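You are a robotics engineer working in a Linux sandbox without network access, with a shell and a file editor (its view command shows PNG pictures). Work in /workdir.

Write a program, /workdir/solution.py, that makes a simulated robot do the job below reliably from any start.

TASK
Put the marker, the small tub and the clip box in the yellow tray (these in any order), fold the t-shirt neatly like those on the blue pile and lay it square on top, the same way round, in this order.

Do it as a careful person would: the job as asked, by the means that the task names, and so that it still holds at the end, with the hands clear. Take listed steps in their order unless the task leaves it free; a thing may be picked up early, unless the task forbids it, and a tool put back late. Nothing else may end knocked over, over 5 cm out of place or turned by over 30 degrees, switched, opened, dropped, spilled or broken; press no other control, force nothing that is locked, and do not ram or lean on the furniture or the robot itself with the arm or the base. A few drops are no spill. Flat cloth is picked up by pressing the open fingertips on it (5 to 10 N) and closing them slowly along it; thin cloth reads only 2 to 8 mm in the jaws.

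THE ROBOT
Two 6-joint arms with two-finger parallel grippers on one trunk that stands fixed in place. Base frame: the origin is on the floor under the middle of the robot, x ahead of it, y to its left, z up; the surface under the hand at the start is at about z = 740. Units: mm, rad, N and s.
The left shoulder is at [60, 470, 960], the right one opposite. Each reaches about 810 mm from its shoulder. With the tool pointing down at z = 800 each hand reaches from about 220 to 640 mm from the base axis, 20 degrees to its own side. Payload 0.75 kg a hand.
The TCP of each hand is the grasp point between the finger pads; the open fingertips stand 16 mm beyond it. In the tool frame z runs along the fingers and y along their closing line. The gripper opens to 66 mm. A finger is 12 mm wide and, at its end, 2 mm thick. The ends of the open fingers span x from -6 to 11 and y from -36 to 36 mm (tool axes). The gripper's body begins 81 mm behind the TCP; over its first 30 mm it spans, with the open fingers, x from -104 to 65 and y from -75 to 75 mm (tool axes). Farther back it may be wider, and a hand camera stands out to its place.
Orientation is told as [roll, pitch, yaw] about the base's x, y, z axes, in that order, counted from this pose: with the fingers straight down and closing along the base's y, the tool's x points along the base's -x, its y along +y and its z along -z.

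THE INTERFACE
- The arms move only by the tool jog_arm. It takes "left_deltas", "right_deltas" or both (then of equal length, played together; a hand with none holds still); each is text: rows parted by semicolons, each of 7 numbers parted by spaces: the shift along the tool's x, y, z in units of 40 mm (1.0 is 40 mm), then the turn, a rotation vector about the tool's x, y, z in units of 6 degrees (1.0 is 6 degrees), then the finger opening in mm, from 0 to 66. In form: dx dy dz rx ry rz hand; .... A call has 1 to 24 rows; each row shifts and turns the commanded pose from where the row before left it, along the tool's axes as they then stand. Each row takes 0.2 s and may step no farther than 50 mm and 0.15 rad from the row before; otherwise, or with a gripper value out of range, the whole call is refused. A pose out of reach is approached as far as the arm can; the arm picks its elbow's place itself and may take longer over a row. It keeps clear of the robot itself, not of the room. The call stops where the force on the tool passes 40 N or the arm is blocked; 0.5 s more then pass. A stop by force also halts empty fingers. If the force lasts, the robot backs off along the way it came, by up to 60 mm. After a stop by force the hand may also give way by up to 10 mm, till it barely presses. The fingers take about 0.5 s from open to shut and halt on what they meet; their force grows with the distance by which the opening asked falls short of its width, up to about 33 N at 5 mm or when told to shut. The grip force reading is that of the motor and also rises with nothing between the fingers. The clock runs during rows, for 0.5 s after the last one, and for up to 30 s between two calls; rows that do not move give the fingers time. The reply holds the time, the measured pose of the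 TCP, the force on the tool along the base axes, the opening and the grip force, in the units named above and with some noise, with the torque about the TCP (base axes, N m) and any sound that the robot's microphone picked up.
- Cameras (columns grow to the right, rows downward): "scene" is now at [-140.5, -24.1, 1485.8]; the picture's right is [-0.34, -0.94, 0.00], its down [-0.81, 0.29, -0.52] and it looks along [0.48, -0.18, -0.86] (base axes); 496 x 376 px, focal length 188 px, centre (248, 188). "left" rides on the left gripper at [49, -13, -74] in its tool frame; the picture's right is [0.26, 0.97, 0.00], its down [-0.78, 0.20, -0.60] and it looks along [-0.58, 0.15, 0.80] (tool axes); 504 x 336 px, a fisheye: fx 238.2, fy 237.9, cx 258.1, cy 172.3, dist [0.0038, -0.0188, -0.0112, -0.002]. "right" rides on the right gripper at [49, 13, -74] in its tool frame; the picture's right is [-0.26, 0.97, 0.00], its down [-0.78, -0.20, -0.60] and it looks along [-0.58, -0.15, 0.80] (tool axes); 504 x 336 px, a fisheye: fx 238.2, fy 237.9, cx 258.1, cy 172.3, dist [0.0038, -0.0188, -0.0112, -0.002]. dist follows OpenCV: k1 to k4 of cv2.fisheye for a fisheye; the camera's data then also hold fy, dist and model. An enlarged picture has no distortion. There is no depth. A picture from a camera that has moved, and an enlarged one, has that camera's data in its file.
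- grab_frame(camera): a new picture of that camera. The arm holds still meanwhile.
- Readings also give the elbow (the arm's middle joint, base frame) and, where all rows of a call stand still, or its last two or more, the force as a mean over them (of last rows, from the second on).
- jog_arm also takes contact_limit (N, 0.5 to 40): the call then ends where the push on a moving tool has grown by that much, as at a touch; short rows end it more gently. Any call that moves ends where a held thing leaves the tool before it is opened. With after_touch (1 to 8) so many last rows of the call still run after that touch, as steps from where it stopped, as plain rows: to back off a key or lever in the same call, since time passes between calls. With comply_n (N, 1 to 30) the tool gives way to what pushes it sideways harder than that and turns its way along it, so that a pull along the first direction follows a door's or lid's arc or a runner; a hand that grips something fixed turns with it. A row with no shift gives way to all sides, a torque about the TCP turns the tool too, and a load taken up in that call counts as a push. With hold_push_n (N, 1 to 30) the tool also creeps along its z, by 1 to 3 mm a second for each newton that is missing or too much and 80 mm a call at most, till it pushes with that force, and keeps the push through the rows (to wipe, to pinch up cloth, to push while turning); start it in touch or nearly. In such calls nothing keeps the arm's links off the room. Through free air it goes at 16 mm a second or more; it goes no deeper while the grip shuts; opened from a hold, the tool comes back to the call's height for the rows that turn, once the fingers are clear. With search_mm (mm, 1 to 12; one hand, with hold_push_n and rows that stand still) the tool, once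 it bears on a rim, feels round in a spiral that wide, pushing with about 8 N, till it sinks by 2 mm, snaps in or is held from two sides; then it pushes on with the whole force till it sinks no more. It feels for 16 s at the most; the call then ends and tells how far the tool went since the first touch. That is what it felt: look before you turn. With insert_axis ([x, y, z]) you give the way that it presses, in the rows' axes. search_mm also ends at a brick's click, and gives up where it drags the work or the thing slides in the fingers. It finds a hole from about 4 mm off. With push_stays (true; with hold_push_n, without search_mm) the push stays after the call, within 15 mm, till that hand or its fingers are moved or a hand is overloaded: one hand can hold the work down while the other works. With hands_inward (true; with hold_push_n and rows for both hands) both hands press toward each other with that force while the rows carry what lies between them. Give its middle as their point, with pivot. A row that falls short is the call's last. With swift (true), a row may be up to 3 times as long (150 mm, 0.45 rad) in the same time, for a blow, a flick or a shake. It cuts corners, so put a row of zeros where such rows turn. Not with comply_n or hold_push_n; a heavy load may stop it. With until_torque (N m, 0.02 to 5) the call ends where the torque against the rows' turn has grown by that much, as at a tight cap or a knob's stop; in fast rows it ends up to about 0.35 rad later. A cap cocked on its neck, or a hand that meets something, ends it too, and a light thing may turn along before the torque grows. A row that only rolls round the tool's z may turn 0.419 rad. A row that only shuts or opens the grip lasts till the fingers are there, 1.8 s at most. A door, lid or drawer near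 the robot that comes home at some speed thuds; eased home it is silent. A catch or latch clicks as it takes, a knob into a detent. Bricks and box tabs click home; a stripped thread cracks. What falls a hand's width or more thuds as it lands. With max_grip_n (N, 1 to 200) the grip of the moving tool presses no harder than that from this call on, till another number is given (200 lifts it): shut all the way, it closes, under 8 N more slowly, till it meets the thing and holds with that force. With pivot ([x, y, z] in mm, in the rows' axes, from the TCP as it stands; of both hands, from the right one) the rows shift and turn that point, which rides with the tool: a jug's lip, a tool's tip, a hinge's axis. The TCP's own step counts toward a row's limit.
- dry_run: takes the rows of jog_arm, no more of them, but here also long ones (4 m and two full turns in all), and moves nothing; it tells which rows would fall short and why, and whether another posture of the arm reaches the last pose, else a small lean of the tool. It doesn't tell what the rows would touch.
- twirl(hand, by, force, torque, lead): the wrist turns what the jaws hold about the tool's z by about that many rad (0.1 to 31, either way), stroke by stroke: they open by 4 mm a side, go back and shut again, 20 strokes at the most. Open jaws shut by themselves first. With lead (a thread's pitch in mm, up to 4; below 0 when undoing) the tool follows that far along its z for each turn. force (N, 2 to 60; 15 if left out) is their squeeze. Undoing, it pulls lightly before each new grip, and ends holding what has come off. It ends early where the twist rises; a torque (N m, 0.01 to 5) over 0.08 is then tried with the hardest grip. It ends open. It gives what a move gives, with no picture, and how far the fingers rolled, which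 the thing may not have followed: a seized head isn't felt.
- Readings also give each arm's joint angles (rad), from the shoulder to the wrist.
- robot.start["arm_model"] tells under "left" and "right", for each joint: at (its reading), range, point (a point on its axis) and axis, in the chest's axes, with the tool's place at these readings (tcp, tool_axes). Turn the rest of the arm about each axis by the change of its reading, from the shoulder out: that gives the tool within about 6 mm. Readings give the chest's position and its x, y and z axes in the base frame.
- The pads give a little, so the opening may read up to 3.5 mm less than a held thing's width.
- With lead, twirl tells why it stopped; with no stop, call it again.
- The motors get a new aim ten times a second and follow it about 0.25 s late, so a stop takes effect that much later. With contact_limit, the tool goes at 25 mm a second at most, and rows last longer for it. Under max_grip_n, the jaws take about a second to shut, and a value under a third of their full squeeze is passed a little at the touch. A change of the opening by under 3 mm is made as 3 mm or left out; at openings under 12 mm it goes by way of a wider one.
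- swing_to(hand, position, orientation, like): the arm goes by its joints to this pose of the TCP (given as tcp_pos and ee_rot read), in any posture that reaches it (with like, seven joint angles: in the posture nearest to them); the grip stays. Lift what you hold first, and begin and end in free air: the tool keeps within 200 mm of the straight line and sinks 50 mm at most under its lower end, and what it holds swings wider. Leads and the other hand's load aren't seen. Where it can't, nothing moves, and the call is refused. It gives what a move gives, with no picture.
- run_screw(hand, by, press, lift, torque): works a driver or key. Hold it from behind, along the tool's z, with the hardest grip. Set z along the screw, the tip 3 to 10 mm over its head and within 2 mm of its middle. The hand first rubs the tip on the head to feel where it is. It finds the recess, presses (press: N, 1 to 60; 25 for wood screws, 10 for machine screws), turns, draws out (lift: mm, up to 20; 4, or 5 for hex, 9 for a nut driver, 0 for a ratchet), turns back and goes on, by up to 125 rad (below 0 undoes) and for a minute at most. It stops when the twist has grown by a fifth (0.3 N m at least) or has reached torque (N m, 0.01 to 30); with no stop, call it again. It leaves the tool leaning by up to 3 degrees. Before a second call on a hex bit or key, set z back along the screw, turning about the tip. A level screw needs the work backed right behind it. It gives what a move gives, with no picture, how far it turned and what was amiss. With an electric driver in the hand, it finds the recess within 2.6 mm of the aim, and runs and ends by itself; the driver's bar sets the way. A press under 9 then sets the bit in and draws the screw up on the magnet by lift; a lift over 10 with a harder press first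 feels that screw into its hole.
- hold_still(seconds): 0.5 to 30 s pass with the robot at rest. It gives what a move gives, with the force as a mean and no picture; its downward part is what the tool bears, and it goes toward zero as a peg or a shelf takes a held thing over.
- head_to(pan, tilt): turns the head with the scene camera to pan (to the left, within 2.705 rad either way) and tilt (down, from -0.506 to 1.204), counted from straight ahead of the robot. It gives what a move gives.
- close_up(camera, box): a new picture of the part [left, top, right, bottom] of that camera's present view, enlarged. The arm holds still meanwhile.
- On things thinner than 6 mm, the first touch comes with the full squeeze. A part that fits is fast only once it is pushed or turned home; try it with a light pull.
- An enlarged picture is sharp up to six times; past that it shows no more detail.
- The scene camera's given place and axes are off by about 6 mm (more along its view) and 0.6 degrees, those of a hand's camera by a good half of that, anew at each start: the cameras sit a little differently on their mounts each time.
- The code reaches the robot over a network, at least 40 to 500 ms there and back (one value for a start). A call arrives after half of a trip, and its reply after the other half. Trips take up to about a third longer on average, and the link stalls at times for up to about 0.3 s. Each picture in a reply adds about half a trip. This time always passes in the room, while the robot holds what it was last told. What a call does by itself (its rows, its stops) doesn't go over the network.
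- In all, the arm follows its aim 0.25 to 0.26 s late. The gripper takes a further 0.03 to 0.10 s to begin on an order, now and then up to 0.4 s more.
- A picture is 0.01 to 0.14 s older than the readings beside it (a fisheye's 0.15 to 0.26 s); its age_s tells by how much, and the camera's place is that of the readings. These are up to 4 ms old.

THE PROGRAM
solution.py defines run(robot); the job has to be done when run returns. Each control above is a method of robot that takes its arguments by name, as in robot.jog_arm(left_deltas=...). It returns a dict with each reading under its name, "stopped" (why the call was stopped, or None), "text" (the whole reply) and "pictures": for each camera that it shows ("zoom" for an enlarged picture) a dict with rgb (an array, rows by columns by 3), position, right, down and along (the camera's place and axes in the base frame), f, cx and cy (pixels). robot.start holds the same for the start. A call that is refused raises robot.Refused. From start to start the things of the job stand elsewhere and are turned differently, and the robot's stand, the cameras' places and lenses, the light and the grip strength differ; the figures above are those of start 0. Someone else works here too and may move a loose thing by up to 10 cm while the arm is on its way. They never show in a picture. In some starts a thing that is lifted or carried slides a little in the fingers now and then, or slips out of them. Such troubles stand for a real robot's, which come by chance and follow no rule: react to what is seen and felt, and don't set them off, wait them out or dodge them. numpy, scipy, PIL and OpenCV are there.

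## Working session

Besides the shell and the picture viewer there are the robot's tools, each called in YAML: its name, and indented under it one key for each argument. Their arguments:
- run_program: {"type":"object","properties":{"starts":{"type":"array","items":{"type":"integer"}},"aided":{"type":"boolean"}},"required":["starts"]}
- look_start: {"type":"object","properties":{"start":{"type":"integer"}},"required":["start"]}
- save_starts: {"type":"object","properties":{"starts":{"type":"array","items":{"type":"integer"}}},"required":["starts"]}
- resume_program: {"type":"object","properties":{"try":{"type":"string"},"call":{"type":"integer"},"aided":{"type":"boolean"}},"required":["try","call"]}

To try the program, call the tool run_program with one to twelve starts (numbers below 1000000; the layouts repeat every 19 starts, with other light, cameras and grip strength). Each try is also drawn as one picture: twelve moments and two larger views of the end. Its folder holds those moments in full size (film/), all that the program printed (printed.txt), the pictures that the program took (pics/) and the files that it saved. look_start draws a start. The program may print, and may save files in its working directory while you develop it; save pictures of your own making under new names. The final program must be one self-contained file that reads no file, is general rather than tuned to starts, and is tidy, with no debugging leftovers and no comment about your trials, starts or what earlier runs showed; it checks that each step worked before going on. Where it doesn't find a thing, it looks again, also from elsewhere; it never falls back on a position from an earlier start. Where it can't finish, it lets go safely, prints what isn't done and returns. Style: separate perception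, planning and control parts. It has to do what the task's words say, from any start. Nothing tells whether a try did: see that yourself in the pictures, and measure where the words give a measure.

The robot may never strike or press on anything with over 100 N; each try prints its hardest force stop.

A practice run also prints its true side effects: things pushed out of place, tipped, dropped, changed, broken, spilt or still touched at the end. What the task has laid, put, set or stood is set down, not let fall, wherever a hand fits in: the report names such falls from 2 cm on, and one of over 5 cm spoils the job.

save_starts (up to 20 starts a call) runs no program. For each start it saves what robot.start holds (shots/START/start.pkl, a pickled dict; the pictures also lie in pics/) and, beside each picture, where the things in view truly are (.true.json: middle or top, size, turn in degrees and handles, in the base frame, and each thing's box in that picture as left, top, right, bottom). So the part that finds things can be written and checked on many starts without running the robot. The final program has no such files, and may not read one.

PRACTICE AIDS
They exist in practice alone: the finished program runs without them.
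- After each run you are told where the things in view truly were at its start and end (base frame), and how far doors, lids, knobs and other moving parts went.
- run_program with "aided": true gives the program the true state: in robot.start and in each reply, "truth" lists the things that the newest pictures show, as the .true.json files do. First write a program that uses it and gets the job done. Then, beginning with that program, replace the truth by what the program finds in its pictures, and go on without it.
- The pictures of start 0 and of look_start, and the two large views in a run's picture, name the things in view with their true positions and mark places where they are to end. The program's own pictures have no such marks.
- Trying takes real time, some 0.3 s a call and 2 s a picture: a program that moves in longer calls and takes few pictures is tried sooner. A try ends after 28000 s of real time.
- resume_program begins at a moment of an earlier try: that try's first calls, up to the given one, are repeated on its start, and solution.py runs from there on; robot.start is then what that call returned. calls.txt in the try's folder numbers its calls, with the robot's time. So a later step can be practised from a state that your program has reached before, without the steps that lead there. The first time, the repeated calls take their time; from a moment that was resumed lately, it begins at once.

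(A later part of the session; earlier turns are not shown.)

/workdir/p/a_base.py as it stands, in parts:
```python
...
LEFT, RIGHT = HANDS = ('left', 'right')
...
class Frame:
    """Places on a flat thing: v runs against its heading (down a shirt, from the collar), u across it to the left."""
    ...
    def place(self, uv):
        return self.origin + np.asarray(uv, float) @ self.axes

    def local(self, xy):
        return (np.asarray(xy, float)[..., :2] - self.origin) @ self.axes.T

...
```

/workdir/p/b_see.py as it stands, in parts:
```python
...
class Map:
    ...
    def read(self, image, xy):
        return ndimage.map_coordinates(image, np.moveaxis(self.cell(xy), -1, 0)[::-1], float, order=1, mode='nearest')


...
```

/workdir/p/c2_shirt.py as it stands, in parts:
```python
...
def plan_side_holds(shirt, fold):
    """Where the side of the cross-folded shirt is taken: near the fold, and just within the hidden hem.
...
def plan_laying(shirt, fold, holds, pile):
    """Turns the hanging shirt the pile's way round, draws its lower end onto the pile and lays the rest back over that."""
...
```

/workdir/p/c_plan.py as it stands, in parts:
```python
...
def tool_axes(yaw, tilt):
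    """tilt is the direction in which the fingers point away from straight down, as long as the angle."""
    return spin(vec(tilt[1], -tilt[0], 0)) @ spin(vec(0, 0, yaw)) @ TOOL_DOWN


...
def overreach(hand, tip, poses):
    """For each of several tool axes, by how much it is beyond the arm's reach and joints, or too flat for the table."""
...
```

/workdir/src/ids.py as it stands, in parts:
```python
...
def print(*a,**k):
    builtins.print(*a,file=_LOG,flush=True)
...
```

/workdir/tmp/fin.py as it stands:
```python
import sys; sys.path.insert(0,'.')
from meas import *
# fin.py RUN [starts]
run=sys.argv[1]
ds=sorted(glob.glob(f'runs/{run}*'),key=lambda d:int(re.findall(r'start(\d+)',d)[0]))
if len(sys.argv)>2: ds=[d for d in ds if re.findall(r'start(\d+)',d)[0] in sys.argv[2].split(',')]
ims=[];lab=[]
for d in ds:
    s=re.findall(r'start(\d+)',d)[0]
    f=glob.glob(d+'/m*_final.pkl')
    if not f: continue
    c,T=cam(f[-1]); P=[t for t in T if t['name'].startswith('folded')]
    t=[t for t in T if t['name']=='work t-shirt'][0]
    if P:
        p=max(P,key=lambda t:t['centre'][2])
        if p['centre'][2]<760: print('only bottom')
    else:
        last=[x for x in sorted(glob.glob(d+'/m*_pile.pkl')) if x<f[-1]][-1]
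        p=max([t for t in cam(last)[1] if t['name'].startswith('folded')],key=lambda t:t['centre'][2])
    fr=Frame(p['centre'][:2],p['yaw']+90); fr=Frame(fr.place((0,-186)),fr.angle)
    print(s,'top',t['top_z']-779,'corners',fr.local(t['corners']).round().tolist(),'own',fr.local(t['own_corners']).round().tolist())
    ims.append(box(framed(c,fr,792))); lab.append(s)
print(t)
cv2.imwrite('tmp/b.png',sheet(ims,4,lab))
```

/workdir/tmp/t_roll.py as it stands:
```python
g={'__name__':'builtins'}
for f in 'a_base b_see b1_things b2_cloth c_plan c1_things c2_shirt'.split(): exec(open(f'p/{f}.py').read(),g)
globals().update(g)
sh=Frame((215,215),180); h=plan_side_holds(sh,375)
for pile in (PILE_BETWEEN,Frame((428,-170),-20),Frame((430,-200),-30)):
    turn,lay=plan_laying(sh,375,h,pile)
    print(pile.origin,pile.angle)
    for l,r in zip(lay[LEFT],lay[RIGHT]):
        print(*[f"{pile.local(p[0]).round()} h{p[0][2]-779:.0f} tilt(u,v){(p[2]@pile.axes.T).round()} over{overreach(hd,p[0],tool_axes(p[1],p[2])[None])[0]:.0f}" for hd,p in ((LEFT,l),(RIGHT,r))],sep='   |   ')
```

View /workdir/tmp/a.png

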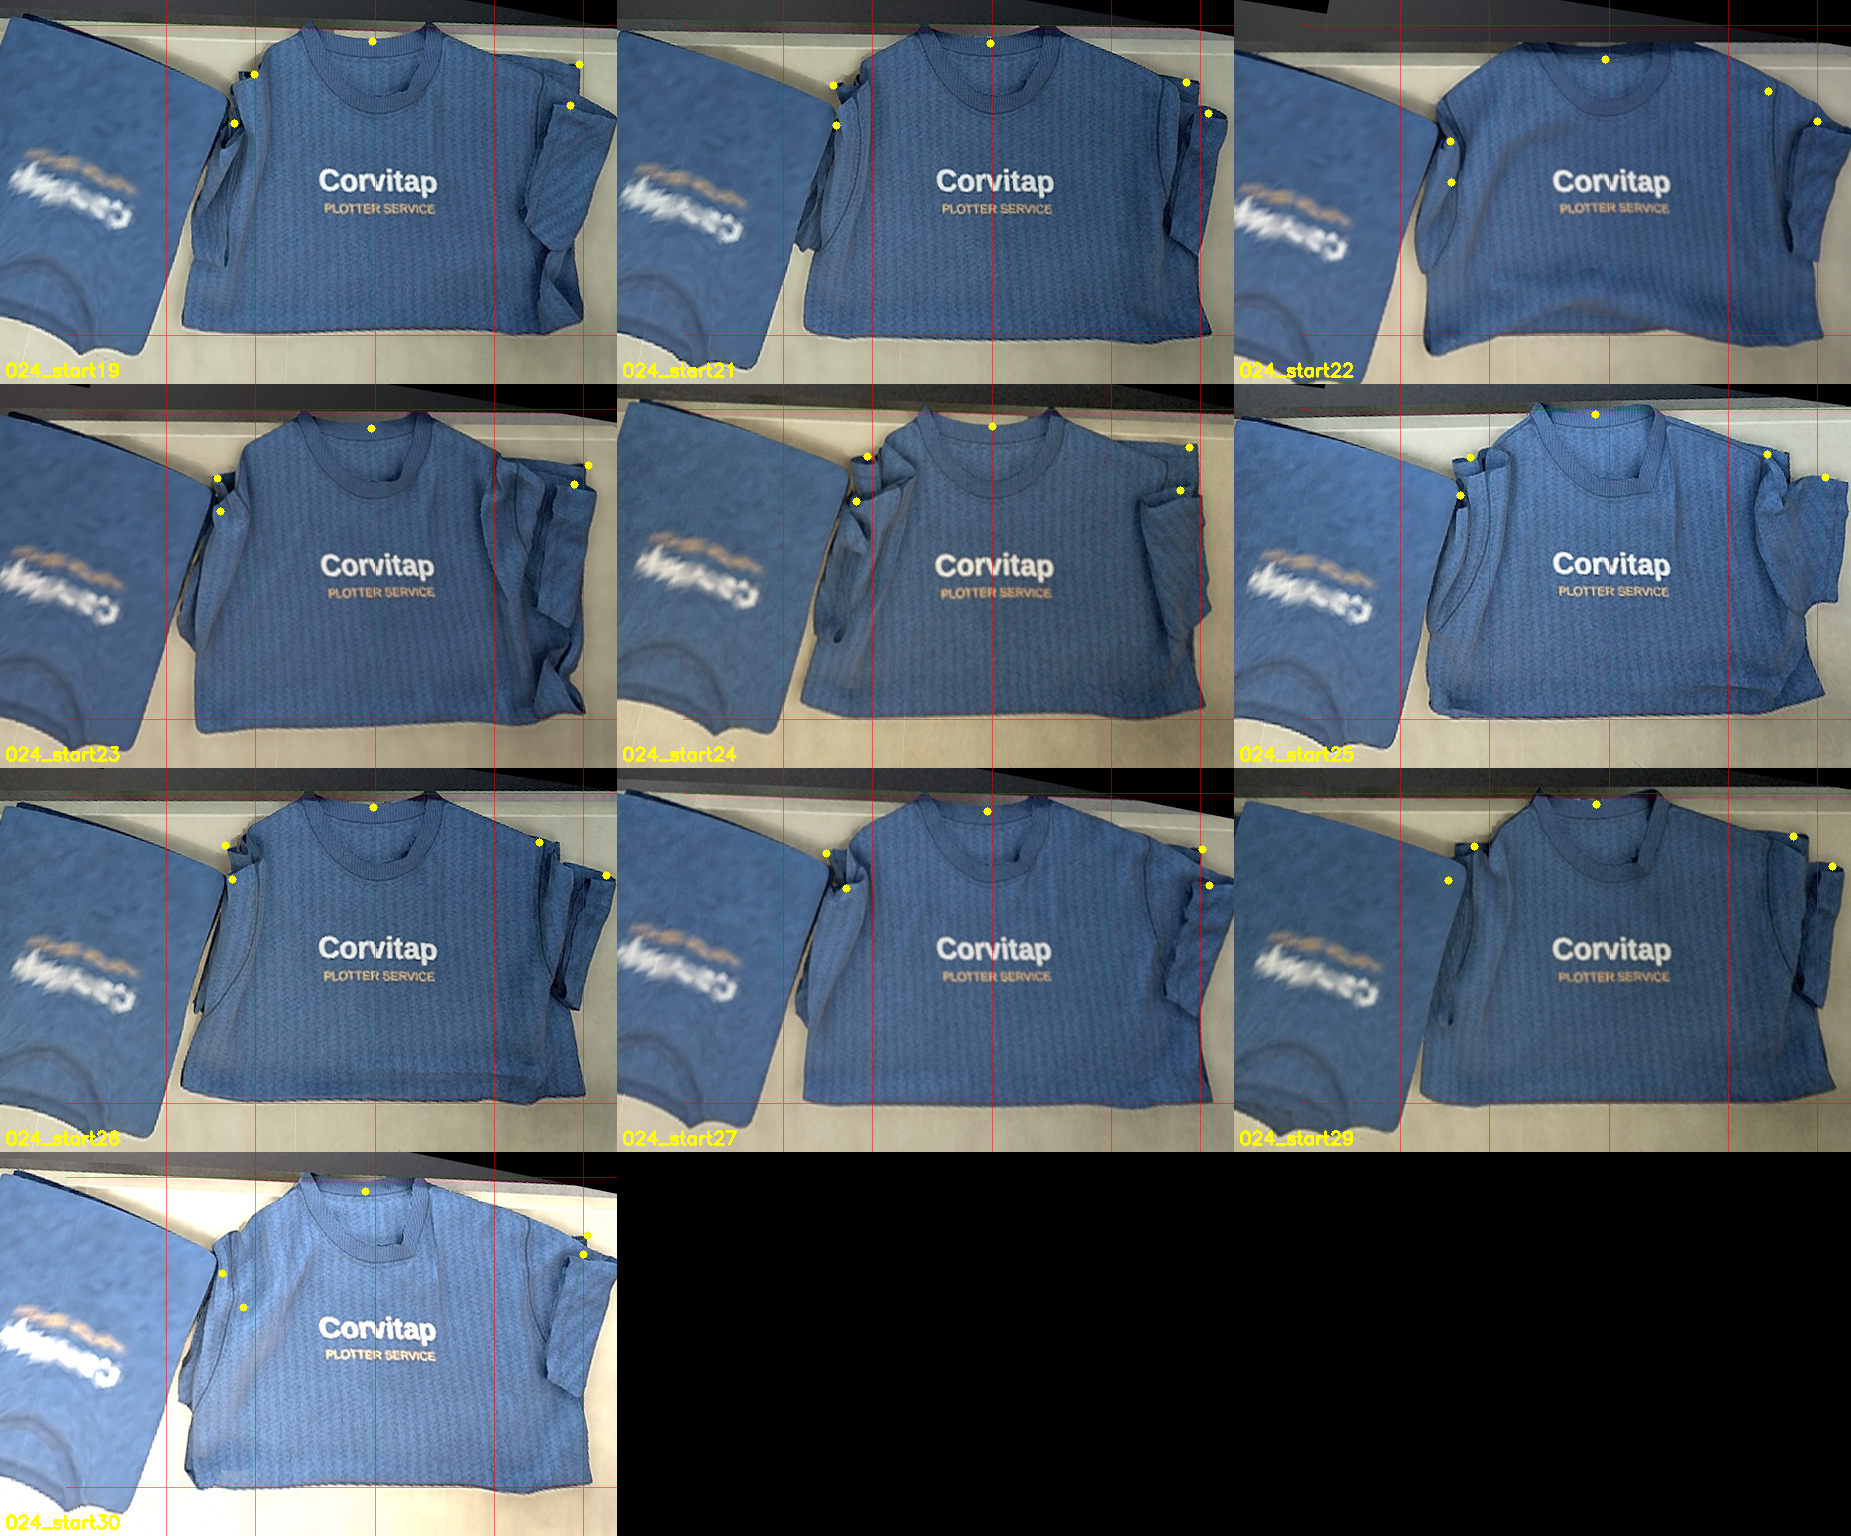

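View /workdir/start0/pics/000_scene.png

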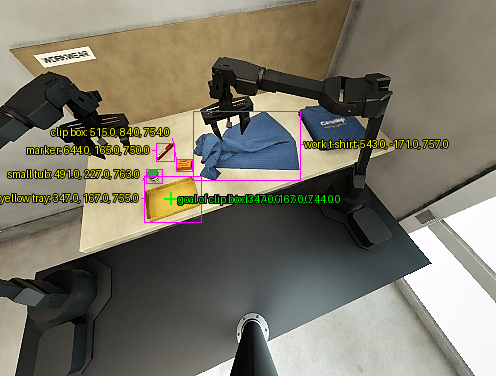

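```bash
cd /workdir && python3 tmp/fin.py 024 | cut -c1-220; python3 tmp/t_fr3.py 024 | cut -c1-200; python3 tmp/t_roll.py
```

```text
19 top 43.0 corners [[-142.0, 348.0], [-136.0, 27.0], [152.0, 42.0], [138.0, 355.0]] own [[120.0, 59.0], [-22.0, 58.0], [65.0, 149.0], [-25.0, 126.0]]
21 top 46.0 corners [[-134.0, 375.0], [-133.0, 40.0], [155.0, 48.0], [143.0, 353.0]] own [[111.0, 55.0], [10.0, 104.0], [69.0, 172.0], [-2.0, 125.0]]
22 top 54.0 corners [[-129.0, 392.0], [-142.0, 51.0], [132.0, 34.0], [152.0, 358.0]] own [[54.0, 137.0], [-13.0, 152.0], [50.0, 168.0], [-34.0, 168.0]]
23 top 58.0 corners [[-120.0, 373.0], [-133.0, 40.0], [145.0, 38.0], [147.0, 372.0]] own [[93.0, 71.0], [7.0, 89.0], [72.0, 154.0], [11.0, 137.0]]
24 top 51.0 corners [[-127.0, 361.0], [-123.0, 25.0], [182.0, 55.0], [140.0, 357.0]] own [[145.0, 51.0], [14.0, 81.0], [69.0, 164.0], [39.0, 97.0]]
26 top 42.0 corners [[-139.0, 362.0], [-128.0, 27.0], [173.0, 57.0], [142.0, 359.0]] own [[144.0, 50.0], [-17.0, 76.0], [56.0, 160.0], [21.0, 106.0]]
27 top 42.0 corners [[-141.0, 369.0], [-134.0, 40.0], [153.0, 48.0], [145.0, 370.0]] own [[79.0, 63.0], [-8.0, 87.0], [60.0, 163.0], [-29.0, 163.0]]
29 top 43.0 corners [[-121.0, 382.0], [-137.0, 55.0], [163.0, 54.0], [150.0, 361.0]] own [[103.0, 55.0], [-10.0, 93.0], [63.0, 157.0], [-6.0, 134.0]]
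{'name': 'work t-shirt', 'centre': [416.0, -120.0, 791.0], 'corners': [[217.0, -208.0, 809.0], [530.0, -303.0, 781.0], [603.0, -12.0, 778.0], [303.0, 50.0, 800.0]], 'top_z': 822.0, 'own_corners': [[588.0, -70.0, 792.0], 
runs/024_start19 [[181.0, 56.0], [-246.0, 47.0], [-235.0, 96.0], [237.0, 110.0]]
runs/024_start21 [[194.0, 65.0], [-234.0, 69.0], [-260.0, 106.0], [291.0, 123.0]]
runs/024_start22 [[195.0, 189.0], [-190.0, 79.0], [-249.0, 115.0], [222.0, 136.0]]
runs/024_start23 [[228.0, 80.0], [-257.0, 69.0], [-240.0, 92.0], [245.0, 124.0]]
runs/024_start24 [[171.0, 55.0], [-237.0, 44.0], [-226.0, 98.0], [228.0, 109.0]]
runs/024_start25 [[181.0, 58.0], [-190.0, 55.0], [-261.0, 83.0], [259.0, 105.0]]
runs/024_start26 [[199.0, 56.0], [-198.0, 60.0], [-279.0, 99.0], [258.0, 106.0]]
runs/024_start27 [[225.0, 65.0], [-254.0, 69.0], [-263.0, 112.0], [232.0, 118.0]]
runs/024_start29 [[170.0, 64.0], [-221.0, 53.0], [-268.0, 89.0], [233.0, 115.0]]
runs/024_start30 [[164.0, 159.0], [-255.0, 70.0], [-249.0, 93.0], [223.0, 123.0]]
[ 428. -135.] -14
[ 76. 142.] h435 tilt(u,v)[-64.  20.] over0   |   [  64. -107.] h435 tilt(u,v)[66.  3.] over0
[ 36. 142.] h400 tilt(u,v)[-64.  20.] over0   |   [  24. -107.] h400 tilt(u,v)[56.  9.] over0
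[ -4. 142.] h365 tilt(u,v)[-64.  20.] over0   |   [ -16. -107.] h365 tilt(u,v)[46.  9.] over0
[-44. 142.] h330 tilt(u,v)[-69.  21.] over0   |   [ -56. -107.] h330 tilt(u,v)[36.  9.] over0
[-89. 142.] h322 tilt(u,v)[-75.  15.] over0   |   [-101. -107.] h322 tilt(u,v)[26.  9.] over0
[-134.  142.] h313 tilt(u,v)[-86.   9.] over0   |   [-146. -107.] h313 tilt(u,v)[17.  9.] over0
[-179.  142.] h305 tilt(u,v)[-91.  -6.] over0   |   [-191. -107.] h305 tilt(u,v)[ 7. 10.] over0
[-169.  142.] h275 tilt(u,v)[-86.   2.] over0   |   [-181. -107.] h275 tilt(u,v)[ 7. 15.] over0
[-159.  142.] h245 tilt(u,v)[-76.   1.] over0   |   [-171. -107.] h245 tilt(u,v)[ 7. 15.] over0
[-144.  142.] h212 tilt(u,v)[-71.   8.] over0   |   [-156. -107.] h212 tilt(u,v)[ 7. 15.] over0
[-129.  142.] h180 tilt(u,v)[-61.   7.] over0   |   [-141. -107.] h180 tilt(u,v)[ 7. 15.] over0
[-96. 142.] h155 tilt(u,v)[-55.  12.] over0   |   [-109. -107.] h155 tilt(u,v)[ 7. 15.] over0
[-64. 142.] h130 tilt(u,v)[-49.  18.] over0   |   [ -76. -107.] h130 tilt(u,v)[ 7. 15.] over0
[-21. 142.] h108 tilt(u,v)[-39.  22.] over0   |   [ -34. -107.] h108 tilt(u,v)[ 7. 15.] over0
[ 21. 142.] h85 tilt(u,v)[-33.  26.] over0   |   [   9. -107.] h85 tilt(u,v)[12. 14.] over0
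[ 59. 142.] h68 tilt(u,v)[-28.  26.] over0   |   [  46. -107.] h68 tilt(u,v)[17.  9.] over0
[ 96. 142.] h52 tilt(u,v)[-24.  25.] over0   |   [  84. -107.] h52 tilt(u,v)[21.  4.] over0
[127. 142.] h32 tilt(u,v)[-24.  25.] over0   |   [ 115. -107.] h32 tilt(u,v)[26.  4.] over0
[ 428. -170.] -20
[ 76. 142.] h435 tilt(u,v)[-75.  15.] over0   |   [  64. -107.] h435 tilt(u,v)[56. -3.] over0
[ 36. 142.] h400 tilt(u,v)[-75.  15.] over0   |   [  24. -107.] h400 tilt(u,v)[46.  3.] over0
[ -4. 142.] h365 tilt(u,v)[-75.  15.] over0   |   [ -16. -107.] h365 tilt(u,v)[36.  9.] over0
[-44. 142.] h330 tilt(u,v)[-80.  16.] over0   |   [ -56. -107.] h330 tilt(u,v)[26. 14.] over0
[-89. 142.] h322 tilt(u,v)[-86.   9.] over0   |   [-101. -107.] h322 tilt(u,v)[16. 14.] over0
[-134.  142.] h313 tilt(u,v)[-86.  -6.] over0   |   [-146. -107.] h313 tilt(u,v)[12. 14.] over0
[-179.  142.] h305 tilt(u,v)[-88. -22.] over0   |   [-191. -107.] h305 tilt(u,v)[ 7. 15.] over0
[-169.  142.] h275 tilt(u,v)[-85. -13.] over0   |   [-181. -107.] h275 tilt(u,v)[ 7. 15.] over0
[-159.  142.] h245 tilt(u,v)[-86.  -6.] over0   |   [-171. -107.] h245 tilt(u,v)[ 7. 15.] over0
[-144.  142.] h212 tilt(u,v)[-81.   1.] over0   |   [-156. -107.] h212 tilt(u,v)[ 7. 15.] over0
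[-129.  142.] h180 tilt(u,v)[-71.   1.] over0   |   [-141. -107.] h180 tilt(u,v)[ 7. 15.] over0
[-96. 142.] h155 tilt(u,v)[-66.   7.] over0   |   [-109. -107.] h155 tilt(u,v)[ 7. 15.] over0
[-64. 142.] h130 tilt(u,v)[-55.  12.] over0   |   [ -76. -107.] h130 tilt(u,v)[ 7. 15.] over0
[-21. 142.] h108 tilt(u,v)[-49.  18.] over0   |   [ -34. -107.] h108 tilt(u,v)[ 7. 15.] over0
[ 21. 142.] h85 tilt(u,v)[-43.  22.] over0   |   [   9. -107.] h85 tilt(u,v)[ 7. 15.] over0
[ 59. 142.] h68 tilt(u,v)[-37.  27.] over0   |   [  46. -107.] h68 tilt(u,v)[12. 14.] over0
[ 96. 142.] h52 tilt(u,v)[-33.  26.] over0   |   [  84. -107.] h52 tilt(u,v)[17.  9.] over0
[127. 142.] h32 tilt(u,v)[-33.  26.] over0   |   [ 115. -107.] h32 tilt(u,v)[21.  9.] over0
[ 430. -200.] -30
[ 76. 142.] h435 tilt(u,v)[-86.   2.] over0   |   [  64. -107.] h435 tilt(u,v)[55. 15.] over0
[ 36. 142.] h400 tilt(u,v)[-86.   2.] over0   |   [  24. -107.] h400 tilt(u,v)[45. 20.] over0
[ -4. 142.] h365 tilt(u,v)[-86.   2.] over0   |   [ -16. -107.] h365 tilt(u,v)[36. 19.] over0
[-44. 142.] h330 tilt(u,v)[-86.   2.] over0   |   [ -56. -107.] h330 tilt(u,v)[26. 19.] over0
[-89. 142.] h322 tilt(u,v)[-86.  -6.] over0   |   [-101. -107.] h322 tilt(u,v)[21. 19.] over0
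[-134.  142.] h313 tilt(u,v)[-90. -14.] over0   |   [-146. -107.] h313 tilt(u,v)[16. 19.] over0
[-179.  142.] h305 tilt(u,v)[-86. -30.] over0   |   [-191. -107.] h305 tilt(u,v)[12. 19.] over0
[-169.  142.] h275 tilt(u,v)[-84. -21.] over0   |   [-181. -107.] h275 tilt(u,v)[ 7. 20.] over0
[-159.  142.] h245 tilt(u,v)[-79. -20.] over0   |   [-171. -107.] h245 tilt(u,v)[ 7. 20.] over0
[-144.  142.] h212 tilt(u,v)[-75. -12.] over0   |   [-156. -107.] h212 tilt(u,v)[ 7. 20.] over0
[-129.  142.] h180 tilt(u,v)[-76.  -6.] over0   |   [-141. -107.] h180 tilt(u,v)[ 7. 20.] over0
[-96. 142.] h155 tilt(u,v)[-66.  -5.] over0   |   [-109. -107.] h155 tilt(u,v)[ 7. 20.] over0
[-64. 142.] h130 tilt(u,v)[-61.   1.] over0   |   [ -76. -107.] h130 tilt(u,v)[ 7. 20.] over0
[-21. 142.] h108 tilt(u,v)[-56.   7.] over0   |   [ -34. -107.] h108 tilt(u,v)[ 7. 20.] over0
[ 21. 142.] h85 tilt(u,v)[-50.  12.] over0   |   [   9. -107.] h85 tilt(u,v)[ 7. 20.] over0
[ 59. 142.] h68 tilt(u,v)[-45.  11.] over0   |   [  46. -107.] h68 tilt(u,v)[ 7. 20.] over0
[ 96. 142.] h52 tilt(u,v)[-44.  17.] over0   |   [  84. -107.] h52 tilt(u,v)[12. 19.] over0
[127. 142.] h32 tilt(u,v)[-44.  17.] over0   |   [ 115. -107.] h32 tilt(u,v)[16. 14.] over0
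```

View /workdir/tmp/a.png

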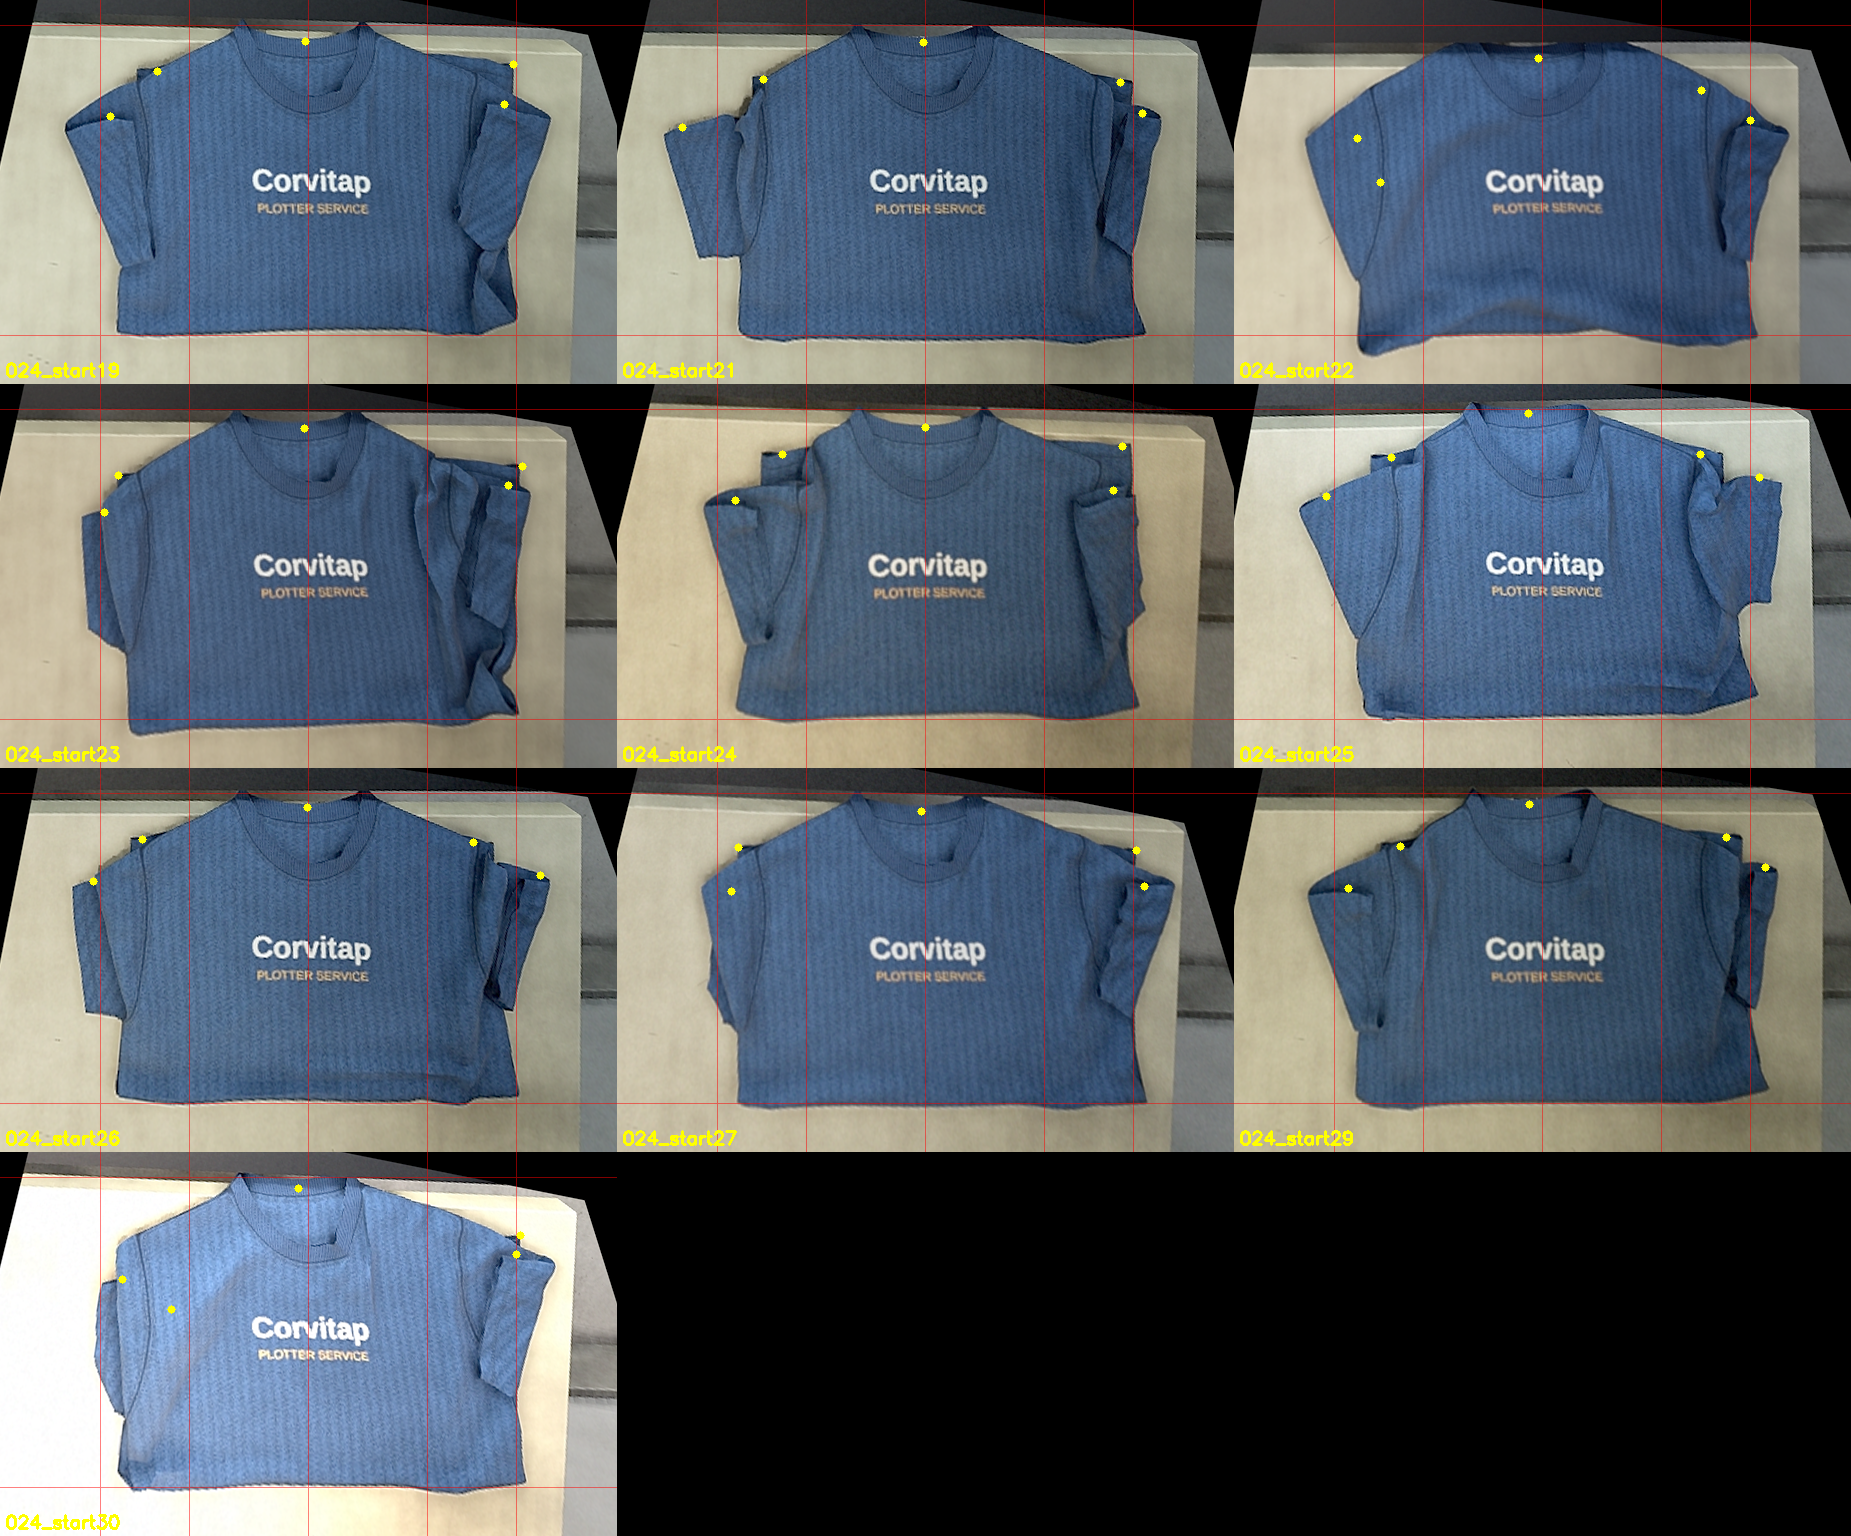

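View /workdir/tmp/b.png

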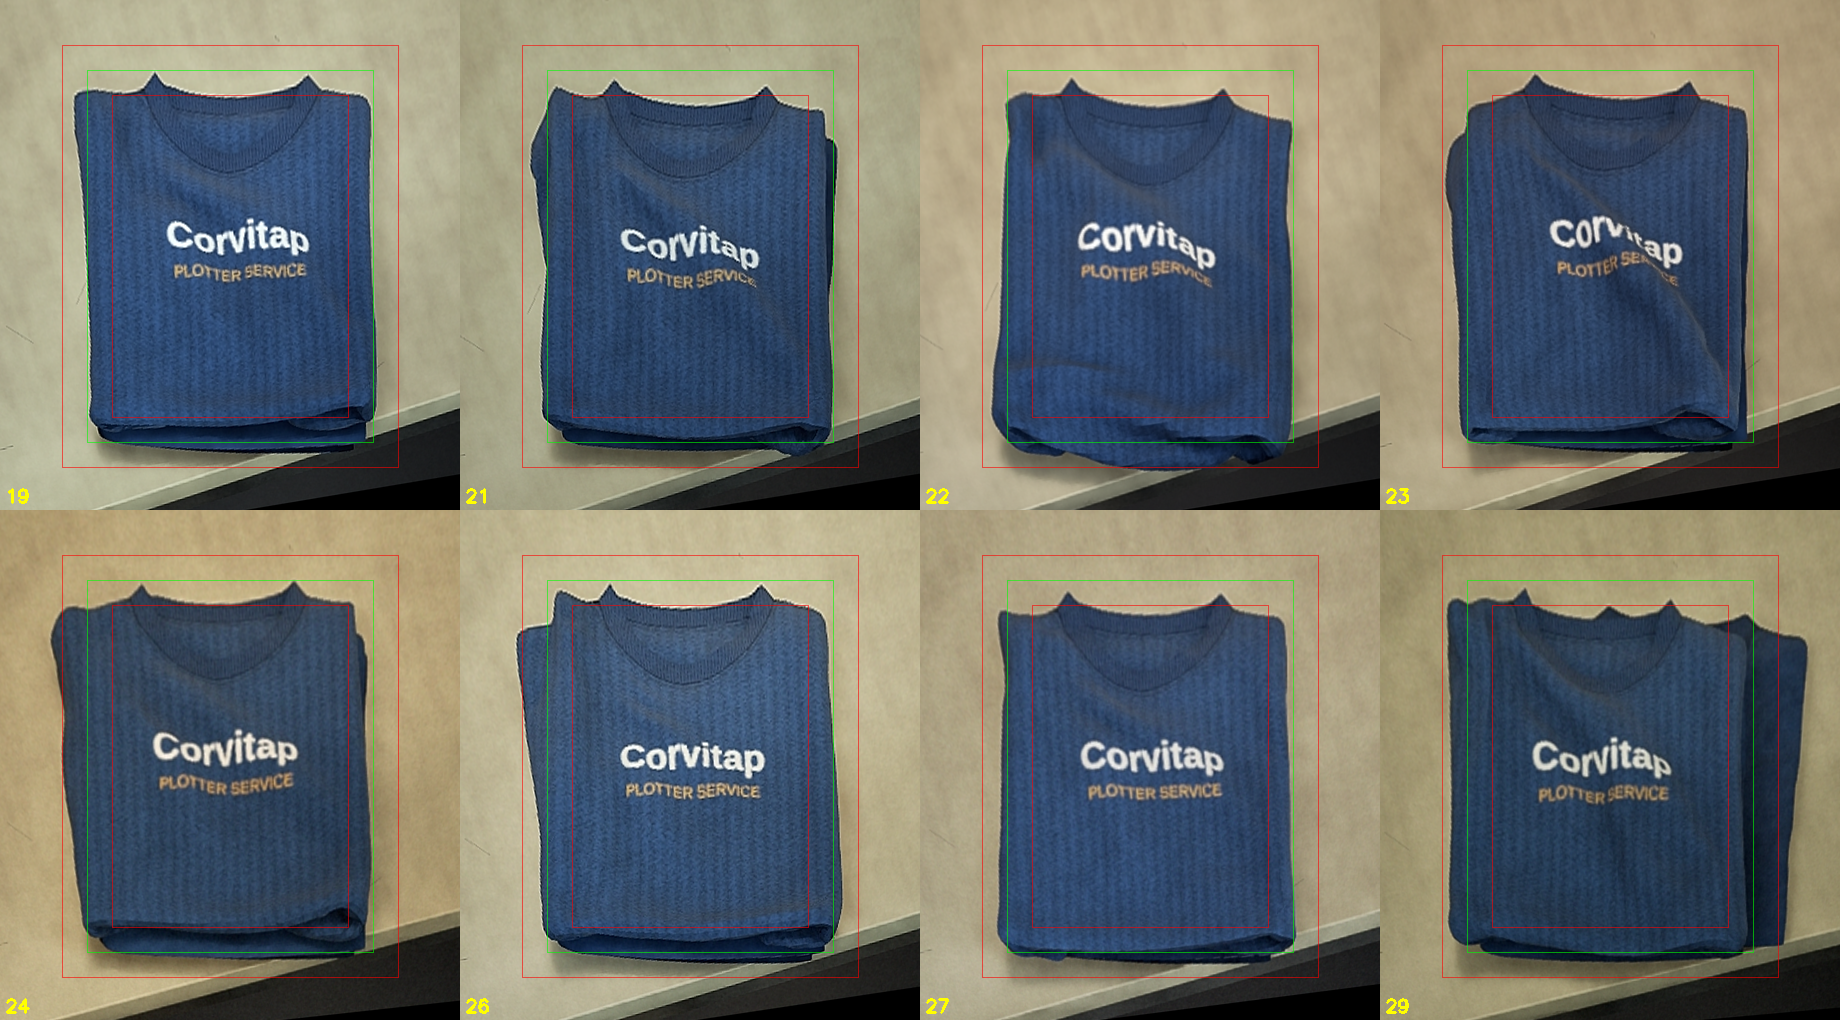

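```bash
cd /workdir && python3 tmp/tab.py 024 | cut -c1-260; cat > tmp/t_roll.py <<'EOF'
g={'__name__':'builtins'}
for f in 'a_base b_see b1_things b2_cloth c_plan c1_things c2_shirt'.split(): exec(open(f'p/{f}.py').read(),g)
globals().update(g)
for y in (215,235,245,255):
    sh=Frame((215,y),180); h=plan_side_holds(sh,375); print(y,h)
sh=Frame((215,238),180); h=plan_side_holds(sh,375)
for pile in (Frame((428,-165),-14),Frame((428,-175),-16),Frame((428,-185),-14),Frame((440,-200),-24)):
    turn,lay=plan_laying(sh,375,h,pile)
    print(pile.origin,pile.angle,'corner',sh.local(pile.place((143,186))).round(), pile.place((-143,186)).round())
    for l,r in list(zip(lay[LEFT],lay[RIGHT]))[3::2]+[(lay[LEFT][6],lay[RIGHT][6])]:
        print(*[f"{pile.local(p[0]).round()} h{p[0][2]-779:.0f} tilt(u,v){(p[2]@pile.axes.T).round()} over{overreach(hd,p[0],tool_axes(p[1],p[2])[None])[0]:.0f}" for hd,p in ((LEFT,l),(RIGHT,r))],sep='   |   ')
EOF
python3 tmp/t_roll.py; sed -n '/## Folding.lay_on_pile/,/LAID/p' runs/024_start26/log.txt | sed "s/'insert_axis': \[[^]]*\]//" | cut -c1-250
```

```text
024 19 {high: 0, opening: 56} fold 371 pinchR [121.  99.] 8.4 7.5 L 6.4 5.5 endR [109.  81.] 27.0 endL [122. 335.] 17.0 neck [ 1. 17.] FL [152.  42.] NL [138. 355.] own [120.  59.] [-25. 126.]
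024 21 {high: 1, opening: 56} fold 382 pinchR [120. 122.] 9.6 6.3 L 6.7 5.2 endR [113.  99.] 32.0 endL [126. 339.] 18.0 neck [ 2. 24.] FL [155.  48.] NL [143. 353.] own [111.  55.] [ -2. 125.]
024 22 {high: 1, opening: 64} fold 364 pinchR [122.  89.] 5.4 3.2 L 6.5 5.4 endR [113.  77.] 32.0 endL [128. 332.] 15.0 neck [ 3. 25.] FL [132.  34.] NL [152. 358.] own [ 54. 137.] [-34. 168.]
024 23 {high: 1, opening: 56} fold 379 pinchR [120. 113.] 8.4 7.6 L 5.8 5.4 endR [110.  93.] 24.0 endL [124. 334.] 17.0 neck [ 0. 20.] FL [145.  38.] NL [147. 372.] own [93. 71.] [ 11. 137.]
024 24 {high: 0, opening: 56} fold 366 pinchR [121.  83.] 9.0 8.5 L 6.0 5.0 endR [116.  70.] 33.0 endL [127. 329.] 19.0 neck [14. 16.] FL [182.  55.] NL [140. 357.] own [145.  51.] [39. 97.]
024 26 {high: 1, opening: 64} fold 374 pinchR [119. 105.] 10.8 9.4 L 6.7 5.3 endR [114.  85.] 33.0 endL [125. 336.] 16.0 neck [ 7. 18.] FL [173.  57.] NL [142. 359.] own [144.  50.] [ 21. 106.]
024 27 {high: 1, opening: 64} fold 377 pinchR [123. 109.] 7.1 4.8 L 6.9 6.2 endR [113.  94.] 26.0 endL [127. 338.] 18.0 neck [ 8. 24.] FL [153.  48.] NL [145. 370.] own [79. 63.] [-29. 163.]
024 29 {high: 0, opening: 64} fold 373 pinchR [123.  99.] 8.6 7.7 L 6.6 5.1 endR [108.  86.] 32.0 endL [133. 336.] 17.0 neck [17. 27.] FL [163.  54.] NL [150. 361.] own [103.  55.] [ -6. 134.]
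215 {'left': Hold(xy=array([558.,  77.]), yaw=-180, tilt=array([2.32500000e+01, 2.84730381e-15])), 'right': Hold(xy=array([314.,  89.]), yaw=8, tilt=array([20.05292839,  2.81825529]))}
235 {'left': Hold(xy=array([558.,  97.]), yaw=-180, tilt=array([1.70000000e+01, 2.08189956e-15])), 'right': Hold(xy=array([314., 109.]), yaw=13, tilt=array([20.94895639,  4.83644767]))}
245 {'left': Hold(xy=array([558., 107.]), yaw=-180, tilt=array([1.42500000e+01, 1.74512169e-15])), 'right': Hold(xy=array([314., 119.]), yaw=18, tilt=array([22.82535639,  7.41640786]))}
255 {'left': Hold(xy=array([558., 117.]), yaw=-180, tilt=array([1.20000000e+01, 1.46957616e-15])), 'right': Hold(xy=array([314., 129.]), yaw=18, tilt=array([29.72051613,  9.65678107]))}
[ 428. -165.] -14 corner [219.  67.] [ 213. -259.]
[-44. 142.] h330 tilt(u,v)[-70.  12.] over0   |   [ -56. -107.] h330 tilt(u,v)[19.  2.] over0
[-134.  142.] h313 tilt(u,v)[-80.  -9.] over0   |   [-146. -107.] h313 tilt(u,v)[-1. -2.] over0
[-169.  142.] h275 tilt(u,v)[-84. -16.] over5   |   [-181. -107.] h275 tilt(u,v)[-7. -7.] over0
[-144.  142.] h212 tilt(u,v)[-81.  -1.] over0   |   [-156. -107.] h212 tilt(u,v)[-6.  3.] over0
[-96. 142.] h155 tilt(u,v)[-65.  11.] over0   |   [-109. -107.] h155 tilt(u,v)[-6. 13.] over0
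[-21. 142.] h108 tilt(u,v)[-44.  15.] over0   |   [ -34. -107.] h108 tilt(u,v)[ 4. 13.] over0
[ 59. 142.] h68 tilt(u,v)[-34.  19.] over0   |   [  46. -107.] h68 tilt(u,v)[14. 12.] over0
[127. 142.] h32 tilt(u,v)[-29.  18.] over0   |   [ 115. -107.] h32 tilt(u,v)[24.  7.] over0
[-179.  142.] h305 tilt(u,v)[-89. -17.] over14   |   [-191. -107.] h305 tilt(u,v)[ -7. -12.] over0
[ 428. -175.] -16 corner [224.  74.] [ 210. -261.]
[-44. 142.] h330 tilt(u,v)[-75.  12.] over0   |   [ -56. -107.] h330 tilt(u,v)[24.  2.] over0
[-134.  142.] h313 tilt(u,v)[-85.  -9.] over0   |   [-146. -107.] h313 tilt(u,v)[ 4. -2.] over0
[-169.  142.] h275 tilt(u,v)[-89. -17.] over4   |   [-181. -107.] h275 tilt(u,v)[-7. -7.] over0
[-144.  142.] h212 tilt(u,v)[-76.  -8.] over0   |   [-156. -107.] h212 tilt(u,v)[-6.  3.] over0
[-96. 142.] h155 tilt(u,v)[-66.   5.] over0   |   [-109. -107.] h155 tilt(u,v)[-6. 13.] over0
[-21. 142.] h108 tilt(u,v)[-44.  15.] over0   |   [ -34. -107.] h108 tilt(u,v)[ 4. 13.] over0
[ 59. 142.] h68 tilt(u,v)[-34.  19.] over0   |   [  46. -107.] h68 tilt(u,v)[14. 12.] over0
[127. 142.] h32 tilt(u,v)[-29.  18.] over0   |   [ 115. -107.] h32 tilt(u,v)[24.  7.] over0
[-179.  142.] h305 tilt(u,v)[-83. -24.] over16   |   [-191. -107.] h305 tilt(u,v)[ -2. -12.] over0
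[ 428. -185.] -14 corner [239.  67.] [ 213. -279.]
[-44. 142.] h330 tilt(u,v)[-76.   5.] over0   |   [ -56. -107.] h330 tilt(u,v)[24.  2.] over0
[-134.  142.] h313 tilt(u,v)[-89. -17.] over1   |   [-146. -107.] h313 tilt(u,v)[  3. -12.] over0
[-169.  142.] h275 tilt(u,v)[-78. -23.] over21   |   [-181. -107.] h275 tilt(u,v)[-12. -11.] over0
[-144.  142.] h212 tilt(u,v)[-85.  -9.] over1   |   [-156. -107.] h212 tilt(u,v)[-11.  -1.] over0
[-96. 142.] h155 tilt(u,v)[-71.   5.] over0   |   [-109. -107.] h155 tilt(u,v)[-6.  8.] over0
[-21. 142.] h108 tilt(u,v)[-49.  15.] over0   |   [ -34. -107.] h108 tilt(u,v)[-1. 13.] over0
[ 59. 142.] h68 tilt(u,v)[-39.  20.] over0   |   [  46. -107.] h68 tilt(u,v)[ 9. 12.] over0
[127. 142.] h32 tilt(u,v)[-34.  19.] over0   |   [ 115. -107.] h32 tilt(u,v)[19.  7.] over0
[-179.  142.] h305 tilt(u,v)[-83. -24.] over33   |   [-191. -107.] h305 tilt(u,v)[ -7. -17.] over0
[ 440. -200.] -24 corner [232. 113.] [ 212. -255.]
[-44. 142.] h330 tilt(u,v)[-76.  -1.] over0   |   [ -56. -107.] h330 tilt(u,v)[24. 12.] over0
[-134.  142.] h313 tilt(u,v)[-83. -24.] over0   |   [-146. -107.] h313 tilt(u,v)[ 4. 13.] over0
[-169.  142.] h275 tilt(u,v)[-80. -31.] over5   |   [-181. -107.] h275 tilt(u,v)[-6.  8.] over0
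[-144.  142.] h212 tilt(u,v)[-80. -16.] over0   |   [-156. -107.] h212 tilt(u,v)[-6. 18.] over0
[-96. 142.] h155 tilt(u,v)[-71.  -1.] over0   |   [-109. -107.] h155 tilt(u,v)[-6. 18.] over0
[-21. 142.] h108 tilt(u,v)[-60.  11.] over0   |   [ -34. -107.] h108 tilt(u,v)[-1. 18.] over0
[ 59. 142.] h68 tilt(u,v)[-49.  15.] over0   |   [  46. -107.] h68 tilt(u,v)[ 9. 17.] over0
[127. 142.] h32 tilt(u,v)[-44.  15.] over0   |   [ 115. -107.] h32 tilt(u,v)[19.  7.] over0
[-179.  142.] h305 tilt(u,v)[-85. -32.] over14   |   [-191. -107.] h305 tilt(u,v)[-6.  8.] over1
## Folding.lay_on_pile () call 163 t 196.7 real 787
## Folding.see_folded () call 163 t 196.7 real 787
## Folding.see (12, 180) call 163 t 196.7 real 787
=> see (<<run_path>.Cloth object at 0x7ff45ef8e780>, F(212,211;180.3))
=> see_folded (F(212,211;180.3), 374.2)
## Folding.pinch ({left:H(555,74;-180;[23.  0.]), right:H(310,85;8;[20.  3.])}, {left:2.6, right:5.0}, {right:[18.   0.1]}) call 165 t 196.7 real 788
  #166 t=199.8 r=791 n=8 {'swift': True} L[553.  78. 848.] e[-2.  3. -2.] a[-0.  1.  1.] F[-6.  6. -0.] w64.1 R[311.  78. 847.] e[ 1. -7. -3.] a[-0. -0. -0.] F[-2. -8. -0.] w65.8 
  #167 t=200.8 r=795 n=2 {} L[554.  76. 773.] e[-1.  1.  5.] a[-0.  0.  0.] F[ 3. -3.  0.] w64.1 R[312.  82. 771.] e[ 2. -3.  3.] a[ 0. -0. -0.] F[1. 2. 1.] w65.8 
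  #168 t=201.6 r=804 n=1 {} L[552.  78. 762.] e[-3.  3. -6.] a[0. 1. 0.] F[-5.  5.  2.] w64.1 R[310.  83. 763.] e[-0. -2. -5.] a[-0. -0.  0.] F[ -2. -10.   2.] w65.8 
  #169 t=202.4 r=814 n=1 {} L[555.  75. 766.] e[-0.  1. -2.] a[0. 0. 0.] F[-6.  6.  1.] w64.1 R[310.  84. 764.] e[-1. -1. -4.] a[-0.  0. -0.] F[-1. -6.  1.] w65.8 
  #170 t=203.9 r=834 n=2 {} L[557.  73. 746.] e[ 1. -2.  4.] a[-0. -0. -0.] F[-4.  5.  3.] w64.1 R[311.  87. 750.] e[0. 2. 8.] a[ 0. -0.  0.] F[-1. -5.  6.] w63.1 
  #171 t=205.1 r=849 n=3 {'hold_push_n': 10, } L[561.  71. 744.] e[ 5. -4.  2.] a[-0. -1. -1.] F[-8.  8.  9.] w64.1 R[312.  89. 750.] e[1. 4. 8.] a[ 1. -0.  0.] F[-4. -8. 11.] w63.4 
  #172 t=210.9 r=937 n=2 {'max_grip_n': 200, 'hold_push_n': 10, } L[567.  68. 744.] e[ 7. -3. -0.] a[-1. -2. -1.] F[-4.  5. 12.] w6.7 R[318.  93. 750.] e[ 6.  4. -0.] a[ 2. -1.  0.] F[-2. -8. 12.] w10.8 
  #173 t=212.3 r=961 n=4 {} L[557.  78. 758.] e[-10.  10. -41.] a[ 2.  2. -1.] F[-1.  1. -2.] w6.5 R[312.  80. 766.] e[ -6. -14. -39.] a[-2.  1. -0.] F[-0. -0. -3.] w10.1 
=> pinch {left:H(555,74;-180;[23.  0.]), right:H(310,85;8;[20.  3.])}
  #177 t=224.8 r=1125 n=46 {} L[ 329.   -1. 1274.] e[ 6. -1. -5.] a[ 1. -1. -0.] F[2. 0. 0.] w6.2 R[ 559.  -76. 1277.] e[-0.  5. -2.] a[0. 1. 1.] F[-4. -1. -1.] w9.6 
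  #179 t=226.3 r=1142 n=3 {} L[ 329.   -2. 1274.] e[ 6. -2. -5.] a[ 0. -1. -0.] F[2. 0. 0.] w6.2 R[ 560.  -76. 1277.] e[ 0.  5. -2.] a[0. 1. 1.] F[-4. -1. -2.] w9.6 
  #181 t=234.7 r=1285 n=36 {} L[324.  21. 795.] e[ -4.   1. -16.] a[ 1.  0. -1.] F[ 8. -8.  0.] w5.3 R[561. -63. 812.] e[-4. -2.  1.] a[0. 1. 1.] F[-1.  0.  1.] w9.4 
  #182 t=241.3 r=1383 n=2 {} L[324.  21. 795.] e[ -4.   1. -16.] a[ 1.  0. -1.] F[ 0. -1.  1.] w22.3 R[562. -63. 808.] e[-3. -2. -3.] a[0. 1. 0.] F[2. 1. 2.] w22.3 
  #183 t=242.9 r=1403 n=5 {} L[330.  41. 926.] e[ -5.   2. -25.] a[ 2.  1. -1.] F[ 0. -0. -3.] w22.3 R[571. -47. 919.] e[  0.  -5. -32.] a[-1.  3.  0.] F[-0. -1. -2.] w22.3 
  #184 t=245.4 r=1412 n=9 {'swift': True} L[342. 476. 971.] e[ 2. -4. -9.] a[-1.  1. -0.] F[ 5. -1.  2.] w22.3 R[ 341. -479.  974.] e[ 1.  1. -6.] a[1. 1. 0.] F[4. 0. 0.] w22.3 
LAID F(611,-199;-16.8) print in pile frame [-5.1 -3.9] -0.7
```

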